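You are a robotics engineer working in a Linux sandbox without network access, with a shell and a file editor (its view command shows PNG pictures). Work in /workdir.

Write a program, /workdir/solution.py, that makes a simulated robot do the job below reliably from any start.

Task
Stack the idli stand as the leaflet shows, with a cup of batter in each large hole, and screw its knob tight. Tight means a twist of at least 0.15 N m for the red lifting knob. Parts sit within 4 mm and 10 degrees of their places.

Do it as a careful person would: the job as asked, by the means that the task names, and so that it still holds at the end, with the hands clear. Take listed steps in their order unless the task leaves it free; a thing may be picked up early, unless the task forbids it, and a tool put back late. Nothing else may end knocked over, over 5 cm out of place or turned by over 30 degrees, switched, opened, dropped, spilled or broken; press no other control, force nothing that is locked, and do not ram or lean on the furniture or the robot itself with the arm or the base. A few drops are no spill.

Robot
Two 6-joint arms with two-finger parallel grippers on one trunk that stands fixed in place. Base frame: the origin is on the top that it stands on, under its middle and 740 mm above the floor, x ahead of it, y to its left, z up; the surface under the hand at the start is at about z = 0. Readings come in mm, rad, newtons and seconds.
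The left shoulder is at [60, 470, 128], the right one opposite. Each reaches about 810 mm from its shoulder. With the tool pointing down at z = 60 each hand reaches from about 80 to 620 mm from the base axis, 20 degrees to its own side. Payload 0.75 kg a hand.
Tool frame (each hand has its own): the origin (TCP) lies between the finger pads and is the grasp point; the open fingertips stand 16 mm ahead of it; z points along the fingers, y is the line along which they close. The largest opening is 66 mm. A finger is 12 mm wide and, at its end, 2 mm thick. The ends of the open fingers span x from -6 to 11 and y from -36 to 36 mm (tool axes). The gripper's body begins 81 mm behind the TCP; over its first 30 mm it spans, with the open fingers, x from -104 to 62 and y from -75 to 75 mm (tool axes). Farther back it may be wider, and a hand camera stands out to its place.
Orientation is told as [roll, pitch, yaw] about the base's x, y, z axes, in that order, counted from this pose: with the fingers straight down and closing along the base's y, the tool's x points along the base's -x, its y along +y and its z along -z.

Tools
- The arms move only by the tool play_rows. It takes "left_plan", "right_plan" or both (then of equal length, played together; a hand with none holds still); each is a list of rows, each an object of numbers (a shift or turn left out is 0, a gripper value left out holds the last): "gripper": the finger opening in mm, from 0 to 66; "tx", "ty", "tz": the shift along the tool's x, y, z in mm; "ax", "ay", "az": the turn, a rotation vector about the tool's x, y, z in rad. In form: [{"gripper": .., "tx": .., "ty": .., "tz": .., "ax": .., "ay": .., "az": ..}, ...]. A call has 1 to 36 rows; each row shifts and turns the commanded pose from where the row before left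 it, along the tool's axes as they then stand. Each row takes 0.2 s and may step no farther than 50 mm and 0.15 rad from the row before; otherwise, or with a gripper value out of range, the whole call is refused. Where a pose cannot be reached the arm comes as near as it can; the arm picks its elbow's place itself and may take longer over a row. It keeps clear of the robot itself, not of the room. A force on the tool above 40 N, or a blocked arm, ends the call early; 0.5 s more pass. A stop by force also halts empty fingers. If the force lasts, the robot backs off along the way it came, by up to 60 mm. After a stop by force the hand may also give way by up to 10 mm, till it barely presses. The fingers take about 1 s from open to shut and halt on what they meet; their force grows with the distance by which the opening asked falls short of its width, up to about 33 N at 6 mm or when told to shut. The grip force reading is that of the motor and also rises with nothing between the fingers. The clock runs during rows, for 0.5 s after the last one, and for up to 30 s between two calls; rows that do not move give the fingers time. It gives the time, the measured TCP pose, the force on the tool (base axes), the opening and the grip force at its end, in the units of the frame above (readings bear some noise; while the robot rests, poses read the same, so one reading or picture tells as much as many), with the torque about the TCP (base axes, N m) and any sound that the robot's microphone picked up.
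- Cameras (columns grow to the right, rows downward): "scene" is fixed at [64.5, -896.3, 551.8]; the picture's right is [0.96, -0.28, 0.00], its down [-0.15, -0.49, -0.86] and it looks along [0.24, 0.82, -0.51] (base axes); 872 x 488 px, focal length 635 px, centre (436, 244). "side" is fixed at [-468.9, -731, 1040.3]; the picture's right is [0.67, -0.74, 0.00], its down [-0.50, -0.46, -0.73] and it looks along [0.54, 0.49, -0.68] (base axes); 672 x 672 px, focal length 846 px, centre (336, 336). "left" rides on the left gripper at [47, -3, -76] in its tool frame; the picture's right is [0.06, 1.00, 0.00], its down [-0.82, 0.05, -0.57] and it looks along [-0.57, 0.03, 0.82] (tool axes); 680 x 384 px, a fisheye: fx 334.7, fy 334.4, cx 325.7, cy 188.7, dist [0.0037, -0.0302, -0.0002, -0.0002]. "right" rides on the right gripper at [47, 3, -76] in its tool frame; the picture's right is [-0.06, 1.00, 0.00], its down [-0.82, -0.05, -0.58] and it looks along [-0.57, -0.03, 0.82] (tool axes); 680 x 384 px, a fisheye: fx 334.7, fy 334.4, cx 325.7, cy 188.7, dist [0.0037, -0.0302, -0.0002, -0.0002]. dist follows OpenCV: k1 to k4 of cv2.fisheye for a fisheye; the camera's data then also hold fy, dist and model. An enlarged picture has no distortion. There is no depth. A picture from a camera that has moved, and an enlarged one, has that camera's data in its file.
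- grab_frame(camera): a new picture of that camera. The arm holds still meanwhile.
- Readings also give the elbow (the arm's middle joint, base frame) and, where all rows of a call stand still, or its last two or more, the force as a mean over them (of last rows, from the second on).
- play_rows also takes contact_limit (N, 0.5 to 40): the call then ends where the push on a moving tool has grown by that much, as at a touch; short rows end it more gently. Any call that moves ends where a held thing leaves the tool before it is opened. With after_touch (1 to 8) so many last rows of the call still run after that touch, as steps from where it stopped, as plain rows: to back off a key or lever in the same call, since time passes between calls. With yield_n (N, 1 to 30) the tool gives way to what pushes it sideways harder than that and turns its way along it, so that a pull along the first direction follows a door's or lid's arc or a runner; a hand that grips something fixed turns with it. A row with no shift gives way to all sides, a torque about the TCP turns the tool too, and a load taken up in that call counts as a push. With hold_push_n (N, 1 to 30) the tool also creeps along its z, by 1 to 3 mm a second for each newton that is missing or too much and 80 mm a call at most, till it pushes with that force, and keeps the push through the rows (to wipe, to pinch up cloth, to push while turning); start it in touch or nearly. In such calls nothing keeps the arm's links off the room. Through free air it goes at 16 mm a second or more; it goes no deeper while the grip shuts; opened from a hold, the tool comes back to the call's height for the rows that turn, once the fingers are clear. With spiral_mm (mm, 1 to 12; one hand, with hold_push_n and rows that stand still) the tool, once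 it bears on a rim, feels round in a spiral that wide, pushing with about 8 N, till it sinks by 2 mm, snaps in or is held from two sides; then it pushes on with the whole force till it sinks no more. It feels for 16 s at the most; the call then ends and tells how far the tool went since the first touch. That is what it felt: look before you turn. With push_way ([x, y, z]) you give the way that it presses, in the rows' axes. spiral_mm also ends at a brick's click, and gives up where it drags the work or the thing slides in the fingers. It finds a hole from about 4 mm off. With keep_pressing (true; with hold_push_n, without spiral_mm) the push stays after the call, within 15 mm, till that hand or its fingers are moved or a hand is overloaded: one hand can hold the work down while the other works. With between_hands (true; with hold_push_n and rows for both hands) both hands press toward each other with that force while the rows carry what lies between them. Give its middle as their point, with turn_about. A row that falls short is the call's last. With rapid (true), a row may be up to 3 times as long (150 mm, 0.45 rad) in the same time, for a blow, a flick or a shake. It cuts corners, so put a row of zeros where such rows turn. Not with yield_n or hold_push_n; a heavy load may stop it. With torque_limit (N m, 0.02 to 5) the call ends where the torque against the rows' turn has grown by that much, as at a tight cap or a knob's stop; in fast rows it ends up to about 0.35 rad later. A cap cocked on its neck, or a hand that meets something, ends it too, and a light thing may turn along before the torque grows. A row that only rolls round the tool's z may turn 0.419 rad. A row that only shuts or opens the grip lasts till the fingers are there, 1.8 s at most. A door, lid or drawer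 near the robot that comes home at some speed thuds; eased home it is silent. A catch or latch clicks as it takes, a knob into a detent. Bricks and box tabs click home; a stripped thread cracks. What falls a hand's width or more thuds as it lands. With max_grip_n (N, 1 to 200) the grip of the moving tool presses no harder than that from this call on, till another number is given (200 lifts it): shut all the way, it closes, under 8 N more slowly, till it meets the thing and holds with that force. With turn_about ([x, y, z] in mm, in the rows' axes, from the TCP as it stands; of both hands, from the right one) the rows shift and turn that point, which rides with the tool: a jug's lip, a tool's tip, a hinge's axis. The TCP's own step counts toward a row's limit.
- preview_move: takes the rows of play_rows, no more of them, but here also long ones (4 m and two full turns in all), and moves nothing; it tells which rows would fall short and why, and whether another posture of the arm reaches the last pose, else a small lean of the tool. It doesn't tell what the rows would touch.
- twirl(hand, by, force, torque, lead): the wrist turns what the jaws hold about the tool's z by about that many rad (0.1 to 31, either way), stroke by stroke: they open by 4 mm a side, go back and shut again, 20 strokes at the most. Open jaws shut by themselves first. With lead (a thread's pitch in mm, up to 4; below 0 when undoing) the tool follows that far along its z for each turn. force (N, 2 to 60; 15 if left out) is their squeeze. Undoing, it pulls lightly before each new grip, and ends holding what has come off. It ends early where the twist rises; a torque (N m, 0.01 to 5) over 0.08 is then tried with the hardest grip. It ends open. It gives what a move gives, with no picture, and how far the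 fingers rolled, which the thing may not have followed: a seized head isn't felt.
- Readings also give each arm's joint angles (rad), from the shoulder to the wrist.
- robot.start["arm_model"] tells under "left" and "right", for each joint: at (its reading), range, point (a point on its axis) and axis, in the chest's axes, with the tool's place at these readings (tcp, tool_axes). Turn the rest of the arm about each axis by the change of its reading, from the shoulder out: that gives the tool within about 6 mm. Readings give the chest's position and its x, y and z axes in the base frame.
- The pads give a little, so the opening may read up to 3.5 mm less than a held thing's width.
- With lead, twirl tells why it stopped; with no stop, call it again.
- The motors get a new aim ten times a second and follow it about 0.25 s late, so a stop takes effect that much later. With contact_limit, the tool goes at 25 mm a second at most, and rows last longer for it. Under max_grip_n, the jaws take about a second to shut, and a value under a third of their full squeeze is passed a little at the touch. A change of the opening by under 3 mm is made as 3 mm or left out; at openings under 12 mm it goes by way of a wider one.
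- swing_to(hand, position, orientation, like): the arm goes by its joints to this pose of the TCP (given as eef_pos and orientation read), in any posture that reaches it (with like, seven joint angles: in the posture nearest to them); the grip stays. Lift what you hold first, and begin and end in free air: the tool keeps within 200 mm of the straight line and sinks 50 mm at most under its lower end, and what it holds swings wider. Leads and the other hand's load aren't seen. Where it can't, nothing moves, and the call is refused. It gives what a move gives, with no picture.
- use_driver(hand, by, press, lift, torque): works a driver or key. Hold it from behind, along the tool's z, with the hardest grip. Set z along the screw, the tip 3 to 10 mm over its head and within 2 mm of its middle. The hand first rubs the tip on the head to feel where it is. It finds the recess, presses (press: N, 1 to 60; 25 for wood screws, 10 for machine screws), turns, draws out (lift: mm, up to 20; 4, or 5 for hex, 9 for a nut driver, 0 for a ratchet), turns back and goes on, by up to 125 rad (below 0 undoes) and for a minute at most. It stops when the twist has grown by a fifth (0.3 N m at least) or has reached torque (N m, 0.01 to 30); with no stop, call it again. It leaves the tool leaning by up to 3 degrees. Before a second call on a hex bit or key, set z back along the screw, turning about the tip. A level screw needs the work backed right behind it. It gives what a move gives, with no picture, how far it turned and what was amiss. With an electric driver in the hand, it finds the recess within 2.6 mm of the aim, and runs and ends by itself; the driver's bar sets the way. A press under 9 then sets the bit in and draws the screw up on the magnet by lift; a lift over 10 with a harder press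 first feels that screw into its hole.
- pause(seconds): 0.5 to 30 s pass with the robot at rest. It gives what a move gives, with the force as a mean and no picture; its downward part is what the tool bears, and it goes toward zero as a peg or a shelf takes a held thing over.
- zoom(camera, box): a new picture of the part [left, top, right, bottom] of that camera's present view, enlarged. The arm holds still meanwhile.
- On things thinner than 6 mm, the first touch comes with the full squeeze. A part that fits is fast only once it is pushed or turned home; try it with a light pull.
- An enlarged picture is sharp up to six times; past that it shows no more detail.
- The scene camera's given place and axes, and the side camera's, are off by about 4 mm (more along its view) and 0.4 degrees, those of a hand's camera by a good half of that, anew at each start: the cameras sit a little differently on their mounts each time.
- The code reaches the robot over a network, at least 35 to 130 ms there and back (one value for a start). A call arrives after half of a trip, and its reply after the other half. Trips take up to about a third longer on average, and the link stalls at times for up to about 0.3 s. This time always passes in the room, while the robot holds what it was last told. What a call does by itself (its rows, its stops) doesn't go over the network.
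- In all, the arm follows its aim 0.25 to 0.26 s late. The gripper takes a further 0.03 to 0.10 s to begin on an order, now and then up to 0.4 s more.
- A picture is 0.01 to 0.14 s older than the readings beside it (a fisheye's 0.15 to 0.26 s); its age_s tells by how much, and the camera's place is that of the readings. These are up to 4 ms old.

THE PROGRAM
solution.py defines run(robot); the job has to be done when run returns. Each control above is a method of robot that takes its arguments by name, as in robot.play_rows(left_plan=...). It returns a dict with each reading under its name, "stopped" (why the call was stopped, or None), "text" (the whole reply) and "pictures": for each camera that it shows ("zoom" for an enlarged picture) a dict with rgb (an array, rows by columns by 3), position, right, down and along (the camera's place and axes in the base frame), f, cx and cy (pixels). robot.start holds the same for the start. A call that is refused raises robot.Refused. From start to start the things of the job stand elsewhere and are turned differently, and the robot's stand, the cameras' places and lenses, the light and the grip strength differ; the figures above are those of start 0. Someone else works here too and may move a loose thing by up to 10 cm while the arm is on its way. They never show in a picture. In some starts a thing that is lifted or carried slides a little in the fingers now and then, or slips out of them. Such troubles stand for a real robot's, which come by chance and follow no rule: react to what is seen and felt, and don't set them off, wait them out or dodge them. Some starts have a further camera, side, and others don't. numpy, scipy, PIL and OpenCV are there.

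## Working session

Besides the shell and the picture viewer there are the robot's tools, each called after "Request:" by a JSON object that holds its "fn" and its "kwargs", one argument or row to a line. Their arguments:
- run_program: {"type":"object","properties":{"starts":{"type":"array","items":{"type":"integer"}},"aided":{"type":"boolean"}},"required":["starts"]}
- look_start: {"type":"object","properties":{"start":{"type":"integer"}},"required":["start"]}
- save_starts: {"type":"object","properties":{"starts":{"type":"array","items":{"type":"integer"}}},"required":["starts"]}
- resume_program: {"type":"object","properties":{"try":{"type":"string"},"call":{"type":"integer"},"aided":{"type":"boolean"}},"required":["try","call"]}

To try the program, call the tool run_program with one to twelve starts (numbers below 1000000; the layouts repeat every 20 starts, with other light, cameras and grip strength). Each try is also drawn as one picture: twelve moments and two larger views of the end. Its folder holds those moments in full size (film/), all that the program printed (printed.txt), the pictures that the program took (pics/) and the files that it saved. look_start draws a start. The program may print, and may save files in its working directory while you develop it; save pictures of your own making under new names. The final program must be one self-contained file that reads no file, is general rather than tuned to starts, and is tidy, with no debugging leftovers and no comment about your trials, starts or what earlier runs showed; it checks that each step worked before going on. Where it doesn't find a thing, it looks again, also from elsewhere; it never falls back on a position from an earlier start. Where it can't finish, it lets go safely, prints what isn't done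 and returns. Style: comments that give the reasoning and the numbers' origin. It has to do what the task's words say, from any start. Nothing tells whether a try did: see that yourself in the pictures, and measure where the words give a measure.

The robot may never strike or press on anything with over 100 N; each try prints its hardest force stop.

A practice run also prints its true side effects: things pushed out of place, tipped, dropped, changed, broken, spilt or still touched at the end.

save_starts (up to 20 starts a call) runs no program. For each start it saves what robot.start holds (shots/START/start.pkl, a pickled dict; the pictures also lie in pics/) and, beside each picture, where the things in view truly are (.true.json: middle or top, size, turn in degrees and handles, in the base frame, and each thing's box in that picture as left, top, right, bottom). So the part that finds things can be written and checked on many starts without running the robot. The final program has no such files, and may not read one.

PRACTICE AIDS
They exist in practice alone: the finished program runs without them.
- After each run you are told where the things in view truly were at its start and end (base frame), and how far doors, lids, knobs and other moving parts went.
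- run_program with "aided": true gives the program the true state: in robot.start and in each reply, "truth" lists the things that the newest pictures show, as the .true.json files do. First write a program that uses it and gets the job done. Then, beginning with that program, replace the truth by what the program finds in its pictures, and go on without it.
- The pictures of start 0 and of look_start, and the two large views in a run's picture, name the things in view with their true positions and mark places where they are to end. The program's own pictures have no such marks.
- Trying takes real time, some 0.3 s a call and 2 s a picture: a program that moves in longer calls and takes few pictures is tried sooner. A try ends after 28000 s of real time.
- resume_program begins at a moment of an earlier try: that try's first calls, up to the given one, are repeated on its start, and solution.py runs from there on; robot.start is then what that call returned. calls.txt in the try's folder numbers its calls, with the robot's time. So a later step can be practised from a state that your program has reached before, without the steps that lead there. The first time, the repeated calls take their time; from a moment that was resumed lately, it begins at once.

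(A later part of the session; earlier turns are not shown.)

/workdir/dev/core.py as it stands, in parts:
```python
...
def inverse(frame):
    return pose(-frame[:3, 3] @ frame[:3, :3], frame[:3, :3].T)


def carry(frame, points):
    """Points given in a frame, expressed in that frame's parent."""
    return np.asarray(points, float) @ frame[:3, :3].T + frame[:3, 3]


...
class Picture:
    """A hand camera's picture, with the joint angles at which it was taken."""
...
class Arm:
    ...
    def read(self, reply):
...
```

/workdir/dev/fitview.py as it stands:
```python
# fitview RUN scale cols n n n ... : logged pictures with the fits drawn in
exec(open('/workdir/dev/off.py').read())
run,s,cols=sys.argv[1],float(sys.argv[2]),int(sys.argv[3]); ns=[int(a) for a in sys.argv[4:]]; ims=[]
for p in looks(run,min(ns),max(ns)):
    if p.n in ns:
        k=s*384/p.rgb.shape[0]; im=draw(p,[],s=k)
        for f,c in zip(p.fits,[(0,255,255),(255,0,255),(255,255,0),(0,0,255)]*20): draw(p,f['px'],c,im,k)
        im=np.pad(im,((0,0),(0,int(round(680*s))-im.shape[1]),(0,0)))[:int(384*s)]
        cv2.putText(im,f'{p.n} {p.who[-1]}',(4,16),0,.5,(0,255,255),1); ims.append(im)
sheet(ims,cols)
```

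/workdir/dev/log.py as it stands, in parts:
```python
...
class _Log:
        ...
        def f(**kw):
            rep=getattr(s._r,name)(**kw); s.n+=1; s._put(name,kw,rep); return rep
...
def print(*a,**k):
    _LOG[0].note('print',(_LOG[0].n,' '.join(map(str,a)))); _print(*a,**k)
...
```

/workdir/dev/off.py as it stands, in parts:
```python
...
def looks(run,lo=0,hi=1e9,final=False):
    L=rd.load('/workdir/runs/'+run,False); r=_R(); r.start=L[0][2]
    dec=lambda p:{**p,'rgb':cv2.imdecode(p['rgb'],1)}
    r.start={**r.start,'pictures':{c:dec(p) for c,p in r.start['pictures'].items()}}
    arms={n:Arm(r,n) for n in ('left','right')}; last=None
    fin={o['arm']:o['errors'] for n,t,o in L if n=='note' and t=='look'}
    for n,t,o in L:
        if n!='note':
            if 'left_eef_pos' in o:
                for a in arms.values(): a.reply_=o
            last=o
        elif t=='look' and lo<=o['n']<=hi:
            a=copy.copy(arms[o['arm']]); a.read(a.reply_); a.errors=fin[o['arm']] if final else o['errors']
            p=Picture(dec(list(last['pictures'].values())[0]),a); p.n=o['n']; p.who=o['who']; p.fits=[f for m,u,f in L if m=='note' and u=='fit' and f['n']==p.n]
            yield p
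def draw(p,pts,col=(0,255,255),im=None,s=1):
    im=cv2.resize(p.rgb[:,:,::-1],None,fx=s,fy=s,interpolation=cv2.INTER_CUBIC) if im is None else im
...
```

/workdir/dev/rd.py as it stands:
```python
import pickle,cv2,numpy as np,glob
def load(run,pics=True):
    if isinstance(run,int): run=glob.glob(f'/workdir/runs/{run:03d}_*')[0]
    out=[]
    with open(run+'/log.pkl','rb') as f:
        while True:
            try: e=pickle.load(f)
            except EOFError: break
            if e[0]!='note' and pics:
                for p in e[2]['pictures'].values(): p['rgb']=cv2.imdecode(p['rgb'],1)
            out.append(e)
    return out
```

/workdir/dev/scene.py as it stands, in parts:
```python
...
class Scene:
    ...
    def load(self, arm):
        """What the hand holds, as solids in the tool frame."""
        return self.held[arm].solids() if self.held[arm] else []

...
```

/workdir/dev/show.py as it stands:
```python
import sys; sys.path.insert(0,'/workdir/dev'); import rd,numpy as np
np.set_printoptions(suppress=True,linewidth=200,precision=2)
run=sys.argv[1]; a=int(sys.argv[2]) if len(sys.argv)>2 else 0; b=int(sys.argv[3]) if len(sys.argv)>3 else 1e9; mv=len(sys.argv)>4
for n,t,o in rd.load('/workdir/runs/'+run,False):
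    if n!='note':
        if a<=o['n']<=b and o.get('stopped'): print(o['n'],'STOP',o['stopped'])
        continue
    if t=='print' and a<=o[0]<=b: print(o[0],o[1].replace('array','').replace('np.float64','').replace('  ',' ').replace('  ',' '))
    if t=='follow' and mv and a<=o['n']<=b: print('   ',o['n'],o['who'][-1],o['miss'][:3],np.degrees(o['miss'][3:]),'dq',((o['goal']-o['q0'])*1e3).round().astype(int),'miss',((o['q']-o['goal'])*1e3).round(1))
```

```bash
cd /workdir && python3 dev/show.py 015_start4 362 400| cut -c1-150 | head -14; echo ---13; python3 dev/show.py 015_start13 300 | cut -c1-150 | grep -B7 -A1 -E "Setback" | grep -v "^--" | head -120
```

```text
362 down [-0.013 0.216 1.599]
366 stand ((0.52), (0.21), ([-1.395, 0.036, 0.028]))
366 seated ((0.54), (0.54), ([ 1.4, -0.6, -0.4, -0. , -0. , 0. ]), np.True_)
369 stand ((0.76), (0.29), ([-2.361, 0.461, 0.047]))
369 seated ((0.56), (0.56), ([ 0.8, -0.9, -1. , 0. , -0. , -0. ]), np.True_)
371 stand ((0.67), (0.32), ([ 0.418, 0.648, -0.053]))
371 seated ((0.67), (0.67), ([ 3.3, -0.4, -4.4, -0. , 0. , -0. ]), np.True_)
374 stand ((0.78), (0.49), ([ 1.488, -1.16 , 0.015]))
374 seated ((0.9), (0.9), ([ 1.3, -0.2, -6.5, 0. , -0. , -0. ]), np.True_)
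---13
303 reached [ 13.153 -13.413 6.129]
303 Setback at cup 3 of tier 2: the fingers do not get down to the cup
305 CUP [-36.06 36.06] -24.0 138.0
308 cup seen ((0.95), (0.92), ([-0.3, -0.2, -0. ]))
312 reached [ 1.367 -1.163 0.436]
314 gap 56.7 14.5 [ 1.384 -1.241 0.141]
319 held 0 56.7 ((0.58), (0.44), ([-0.2, -2.1, 2.7, -0. , 0. , -0. ]))
319 held 4 56.7 ((0.84), (0.64), ([ 0.1, -2.8, 0.2, -0. , -0. , 0. ]))
319 stand ((0.8), (0.15), ([-0.341, 0.217, 0.006]))
323 down [ 1.326 -14.946 16.925]
323 Setback at cup 3 of tier 2: the cup does not go into its hole
326 CUP [-36.06 36.06] -24.0 138.0
469 stand ((0.6), (0.12), ([ 0.859, -1.401, -0.017]))
473 down [ 0.716 -1.38 1.813]
477 stand ((0.64), (0.16), ([ 0.184, -0.248, 0.046]))
477 seated ((0.84), (0.84), ([-0.9, -1.8, -0.9, -0. , 0. , -0. ]), np.True_)
477 CUP [36.06 36.06] -29.0 72.0
481 cup seen ((0.81), (0.72), ([-0.4, -1. , -0. ]))
485 reached [ 4.611 24.655 5.46 ]
485 Setback at cup 4 of tier 3: the fingers do not get down to the cup
487 CUP [36.06 36.06] -29.0 72.0
490 cup seen ((0.47), (0.42), ([-4.8, -1.8, 0. ]))
494 search cup [452.772 412.353 34.029] [([446.71705256, 410.25172426, 34.  ])]
494 Setback at cup 4 of tier 3: the cup was no longer where it had been seen
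496 CUP [36.06 36.06] -29.0 72.0
542 washer seen ((0.91), (0.91), ([-0.2, -0.2, -0. ]))
545 reached [-0.458 0.525 0.094]
547 gap 23.3 17.5 [-2.297 0.508 -1.682]
552 held 0 23.3 ((0.71), (0.47), ([ 0. , 0.7, -0. , 0. , -0. , -0. ]))
553 post ((0.62), (0.62), ([-0.112, 0.04 , 0.006]))
555 over [0.147 0.334 0.237] 156.168
556 stage 159.0 [1.12 1.153 7.789]
556 Setback at the washer: the washer does not slide down the post
559 THREAD washer 156.0
561 held 0 23.3 ((0.86), (0.56), ([ 0. , 0.2, -0. , 0. , -0. , -0. ]))
562 post ((0.58), (0.58), ([-0.117, -0.047, 0.002]))
568 over [ 0.082 0.443 -0.763] 156.019
569 stage 159.0 [0.046 0.126 8.97 ]
569 Setback at the washer: the washer does not slide down the post
572 THREAD washer 156.0
574 held 0 23.3 ((0.83), (0.55), ([-0., -0., -0., 0., -0., -0.]))
575 post ((0.64), (0.64), ([0.077, 0.037, 0.001]))
577 over [-0.398 -0.188 1.242] 156.045
578 STOP stopped in row 10 (right hand): the held thing left the tool; the commanded pose is now the measured one
578 Setback at the washer: stopped in row 10 (right hand): the held thing left the tool; the commanded pose is now the measured one
583 stand ((0.67), (0.35), ([-1.111, 0.177, 0.008]))
587 stand ((0.73), (0.39), ([ 0.606, -0.508, 0. ]))
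587 seated ((0.48), (0.36), ([-0.5, -1.8, 0. , -0. , 0. , 0. ]), True)
589 stand ((0.63), (0.35), ([ 0.204, -0.199, 0.009]))
589 seated ((0.33), (0.27), ([-1.3, -2.7, -0. , -0. , 0. , -0. ]), True)
592 stand ((0.74), (0.41), ([-0.776, 0.87 , -0.024]))
592 seated ((0.4), (0.33), ([ 1.4, 3. , 0. , -0. , -0. , 0. ]), True)
618 search washer [207.892 -21.47 162.136] [([ 467.27234947, -497.34474641, 6.  ])]
618 Setback at the washer: the washer is not in its place
620 THREAD washer 156.0
622 washer seen ((0.42), (0.42), ([-1. , -0.5, 0. ]))
676 search washer [ 467.272 -497.345 6. ] [([ 467.71838799, -497.05412474, 6.  ])]
676 Setback at the washer: the washer was no longer where it had been seen
678 THREAD washer 156.0
680 washer seen ((0.34), (0.34), ([-0.2, -1.1, 0. ]))
734 search washer [ 467.718 -497.054 6. ] [([ 467.65308214, -497.33568673, 6.  ])]
734 Setback at the washer: the washer was no longer where it had been seen
736 THREAD washer 156.0
738 washer seen ((0.44), (0.44), ([-0.2, -1. , 0. ]))
792 search washer [ 467.653 -497.336 6. ] [([ 467.50309293, -497.46654375, 6.  ])]
792 Setback at the washer: the washer was no longer where it had been seen
794 THREAD washer 156.0
796 washer seen ((0.47), (0.47), ([-0.3, -0.7, 0. ]))
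850 search washer [ 467.503 -497.467 6. ] [([ 467.42350707, -497.11964205, 6.  ])]
850 Setback at the washer: the washer was no longer where it had been seen
850 Not done: the washer and all that follows, as it failed 8 times.
```

```bash
cd /workdir
python3 - <<'E'
import sys,re,glob; sys.path.insert(0,'dev'); import rd,numpy as np
np.set_printoptions(suppress=True,linewidth=200,precision=1)
for r in sorted(glob.glob('runs/015_*')):
    print(r); line=''
    for n,t,o in rd.load(r,False):
        if n=='note' and t=='print':
            w=o[1]; v=[float(x) for x in re.findall(r'-?\d+\.\d*',w)]
            if w.startswith('THREAD'): kind=w.split()[1]
            if w.startswith('over'):
                if line: print(line)
                h=np.radians(v[3]); R=np.array([[-np.cos(h),-np.sin(h),0],[np.sin(h),-np.cos(h),0],[0,0,1]]); line=f'  {o[0]} {kind:6s} {v[3]:5.0f} '+str(R@v[:3])
            if w.startswith('stage'): line+=' '+str(R@v[1:4])
            if w.startswith(('pressed','first')):
                if line: print(line); line=''
                print('   ',o[0],w[:110])
    if line: print(line)
E
cat dev/expE.py
```

```text
runs/015_start1
  217 spacer  -156 [ 0.5 -0.3  0.2] [-0.3  0.4 -2.2] [0.  0.5 3. ] [0.2 1.  2.3]
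  240 plate   -168 [ 0.2 -0.5  0.2] [-0.3  0.2  1.2] [0.8 1.4 1.7] [0.4 1.7 2. ]
  341 spacer   174 [-1.2 -0.8 -1.7] [1.  0.  0.2] [ 0.7  0.9 -0. ] [-0.1  1.1  0.4]
  365 plate    167 [-0.5 -0.4  0.3] [-0.5  0.6  1.3] [0.2 1.6 0.5] [-0.3  1.7  2.2]
  820 spacer   174 [0.4 0.1 1.9] [-0.8 -0.6 -1. ] [0.1 1.  1.7] [-0.   1.1  0.2]
  844 washer   168 [ 0.3 -0.4  0.1] [-0.2  1.7  1.4] [0.2 1.3 2.4]
    864 pressed [ 2.564 -3.585  0.31 ] None [2.7, 5.3, 8.6]
    868 pressed [ 1.22   3.554 -0.563] None [-4.5, -12.2, 9.6]
    880 pressed [ 2.022 -4.926 -0.056] None [2.1, 5.1, 8.4]
    884 pressed [ 0.322  0.602 -3.497] None [2.5, -2.2, 2.5]
    887 first stroke [-6.142 -1.584 -5.013] None [-0.28, 0.04, 0.1]
runs/015_start13
  207 spacer  -156 [-0.  -1.2  1.6] [-0.1 -0.3  0.8] [0.7 1.2 0.2] [0.9 1.6 1.6]
  231 plate   -159 [ 0.1 -0.2  0.9] [ 0.1  0.3 -0.3] [0.4 1.4 1. ] [0.4 1.7 1.6]
  376 spacer  -162 [0.2 0.2 0.1] [ 0.9 -0.4  1.1] [1.5 1.2 3. ] [1.  1.9 2.3]
  399 plate    -23 [-0.5 -0.2  0.4] [ 0.1  0.2 -1.3] [ 0.2  0.3 -1. ] [0.1 0.  0.3]
  533 spacer   162 [-0.2 -0.4  0.3] [ 0.7 -0.5  0.6] [0.6 1.5 2.7] [1.2 1.7 2.6]
  555 washer   156 [-0.   0.4  0.2] [0.6 1.5 7.8]
  568 washer   156 [-0.1  0.4 -0.8] [-0.   0.1  9. ]
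  577 washer   156 [-0.3 -0.3  1.2]
runs/015_start14
  211 spacer  -161 [-0.1 -0.1  0. ] [0.4 0.8 0.1] [ 1.3 -0.8 -1.4] [ 0.7 -0.1  1. ]
  233 plate   -157 [-0.5 -0.4 -0.7] [ 0.1 -0.9  0. ] [ 1.  -0.9  0. ] [ 0.4 -1.1  0.9]
  349 spacer  -156 [-0.5 -0.4  0.1] [-0.1 -0.2 -0.4] [ 0.9 -0.9 -0.8] [ 0.9 -0.1  2.3]
  374 plate    -25 [-0.6 -0.   0.1] [-0.6 -0.1 -1.1] [ 0.  -0.1  1.1] [ 0.2 -0.6  0.8]
  501 spacer   162 [-0.1  0.6  0. ] [0.6 0.1 1.3] [1.2 0.4 0.9] [1.3 0.3 1.1]
  526 washer   156 [-0.4  0.6  1.4] [-0.5  0.1  7. ]
  536 washer   156 [0.  0.4 1.2] [ 1.   0.2 -2.4] [ 1.1  0.1 -0.1]
    558 pressed [ 3.636 -4.399  1.495] None [-0.3, 1.9, 7.5]
    562 pressed [0.963 2.386 1.399] None [-2.4, 11.0, 9.4]
    572 pressed [ 2.435 -4.763  1.288] None [0.1, 1.8, 8.8]
    578 pressed [ 1.876  2.555 -1.936] None [2.5, -0.5, 6.0]
    581 first stroke [-0.304  3.605 -3.943] None [-0.17, 0.07, 0.13]
runs/015_start19
  226 spacer   -60 [0.4 0.4 0.8] [-0.5  0.5 -1.1] [-0.3 -0.1 -0. ] [-0.1 -0.2  0.8]
  246 plate    -73 [0.6 0.3 0.4] [-0.6 -0.1  0.8] [ 1.  -0.9  4.5]
  257 plate    -63 [ 0.4 -0.1 -0.1] [1.1 0.1 0.4] [-0.4 -1.4  0.3] [ 0.4 -1.3  2.3]
  351 spacer   175 [-0.2 -0.5 -1.7] [-0.6 -0.9  1.3] [ 1.2 -0.9 -0.2] [ 1.3 -1.1  4.7]
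  362 spacer   175 [ 0.7 -0.   0.2] [-0.4  0.9 -0.5] [ 1.7 -0.2  1.9] [ 1.6 -1.   2.2]
  384 plate    178 [-0.4  0.3 -1.3] [0.7 0.  5.6]
  394 plate    176 [ 0.6 -0.  -1.3] [ 0.5 -1.8  0.4] [ 1.1 -1.2  1.7] [ 0.8 -1.2  3.1]
  607 spacer   174 [-0.1  0.1 -0.1] [-0.1 -0.8 -0.1] [ 0.7 -1.8 -2.2] [ 1.1 -0.9  2.3]
  632 washer   168 [ 0.4  0.6 -0.8] [0.2 0.5 6.1]
  643 washer   168 [ 0.2 -0.1 -0.9] [0.2 0.1 6.1]
  652 washer   169 [-0.   0.6 -0.4] [ 1.1 -1.5 -0.3] [ 0.8 -0.7  0.8]
    674 pressed [ 2.747 -4.628  0.76 ] None [3.0, 5.6, 8.5]
    681 pressed [ 0.761  5.249 -0.747] None [-2.0, -13.2, 9.4]
    691 pressed [ 3.132 -4.518  0.804] None [1.9, 6.5, 7.8]
    695 pressed [ 4.008 10.476 -4.872] stopped in row 7 (right hand): it sank and bears again, or is held from two sid
    698 first stroke [1.622 9.702 2.62 ] None [0.06, -0.04, 0.04]
runs/015_start2
runs/015_start4
  316 spacer   -66 [ 0.2 -0.1  1.8] [ 0.6 -0.3 -0.6] [ 0.4 -0.7  0.4] [ 0.4 -0.9  0.6]
  341 plate   -177 [-0.1  0.5  0.3] [ 0.1 -0.  -0.7] [-0.6 -1.9 -3.3] [-0.  -1.1 -1.4]

def run(robot):
    arm=Arm(robot,'right'); arm.anchor(); out=[]
    arm.line_to(pose([230,-150,260],tool_axes(1.2,0)))
    def play(aims,rest=1):
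        rows=[]
        for a in aims:
            c=arm.chain(arm.aim)[0]; arm.aim=a; b=arm.chain(a)[0]
            rows.append(dict(zip(('tx','ty','tz','ax','ay','az'),difference(inverse(c)@b,np.eye(4)).tolist())))
        arm.read(robot.play_rows(right_plan=rows+[{'tx':0.0}]*rest))
    def ramp(a,b,n): return [a+(b-a)*s for s in np.arange(1,n+1)/n]
    rng=np.random.default_rng(0)
    for pi,G in enumerate((pose([230,0,205],tool_axes(3.1,-29*DEG)),pose([300,-330,150],tool_axes(0.4,-29*DEG)))):
        arm.line_to(G); arm.anchor()
        for mode in ('slow','fast','wig4','wigall','wigslow'):
            for k in range(7):
                g=shifted(G,rng.normal(0,1.5,3)); q=arm.reach(g); up=arm.reach(shifted(g,UP*18)); sg=np.clip((q-up)/.004,-1,1)
                top=up+arm.lag(up,-sg)
                if mode in('slow','fast'):
                    end=q+arm.lag(q,sg); play(ramp(arm.aim,top,2)+[top]+ramp(up+arm.lag(up,sg),end,8 if mode=='slow' else 2))
                elif mode=='wig4':
                    end=q+arm.lag(q,sg*[1,1,1,0,0,1]); w=np.array([0,0,0,.012,.02,0])
                    play(ramp(arm.aim,top,2)+[top]+ramp(up+arm.lag(up,sg),end,4)+[end+w*s for s in (1,-.7,.45,-.25,0)])
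                else:
                    end=q+arm.lag(q,0); w=np.array([.008,-.022,.02,.012,.02,.008]); amp=(1,-.85,.7,-.55,.4,-.25,0)
                    if mode=='wigslow': amp=np.repeat(amp,2)
                    play([end+w*s for s in amp])
                out.append((pi,mode,arm.angles-q,difference(arm.tool,g),arm.aim-q,sg))
    robot.note('exp',out)
```

```bash
cd /workdir && python3 - <<'E'
p='dev/off.py'; s=open(p).read()
s=s.replace("p=Picture(dec(list(last['pictures'].values())[0]),a);","d=dec(list(last['pictures'].values())[0]); p=Picture(d,a,o.get('scale',1)); p.data=d;")
s=s.replace("p.fits=[f for m,u,f in L if m=='note' and u=='fit' and f['n']==p.n]","p.fits=[f for m,u,f in L if m=='note' and u=='fit' and f['n']==p.n]\n            if p.fisheye is None and p.fits and 'scale' not in o:\n                q=Picture(d,a,6*np.linalg.norm(carry(inverse(p.camera),p.fits[0]['guess'][:3,3]))/d['f']); q.n,q.who,q.fits,q.data=p.n,p.who,p.fits,d; p=q")
open(p,'w').write(s)
E
python3 dev/fitview.py 015_start13 0.9 2 552 553 574 575 583 587
```

```text
(no output)
```

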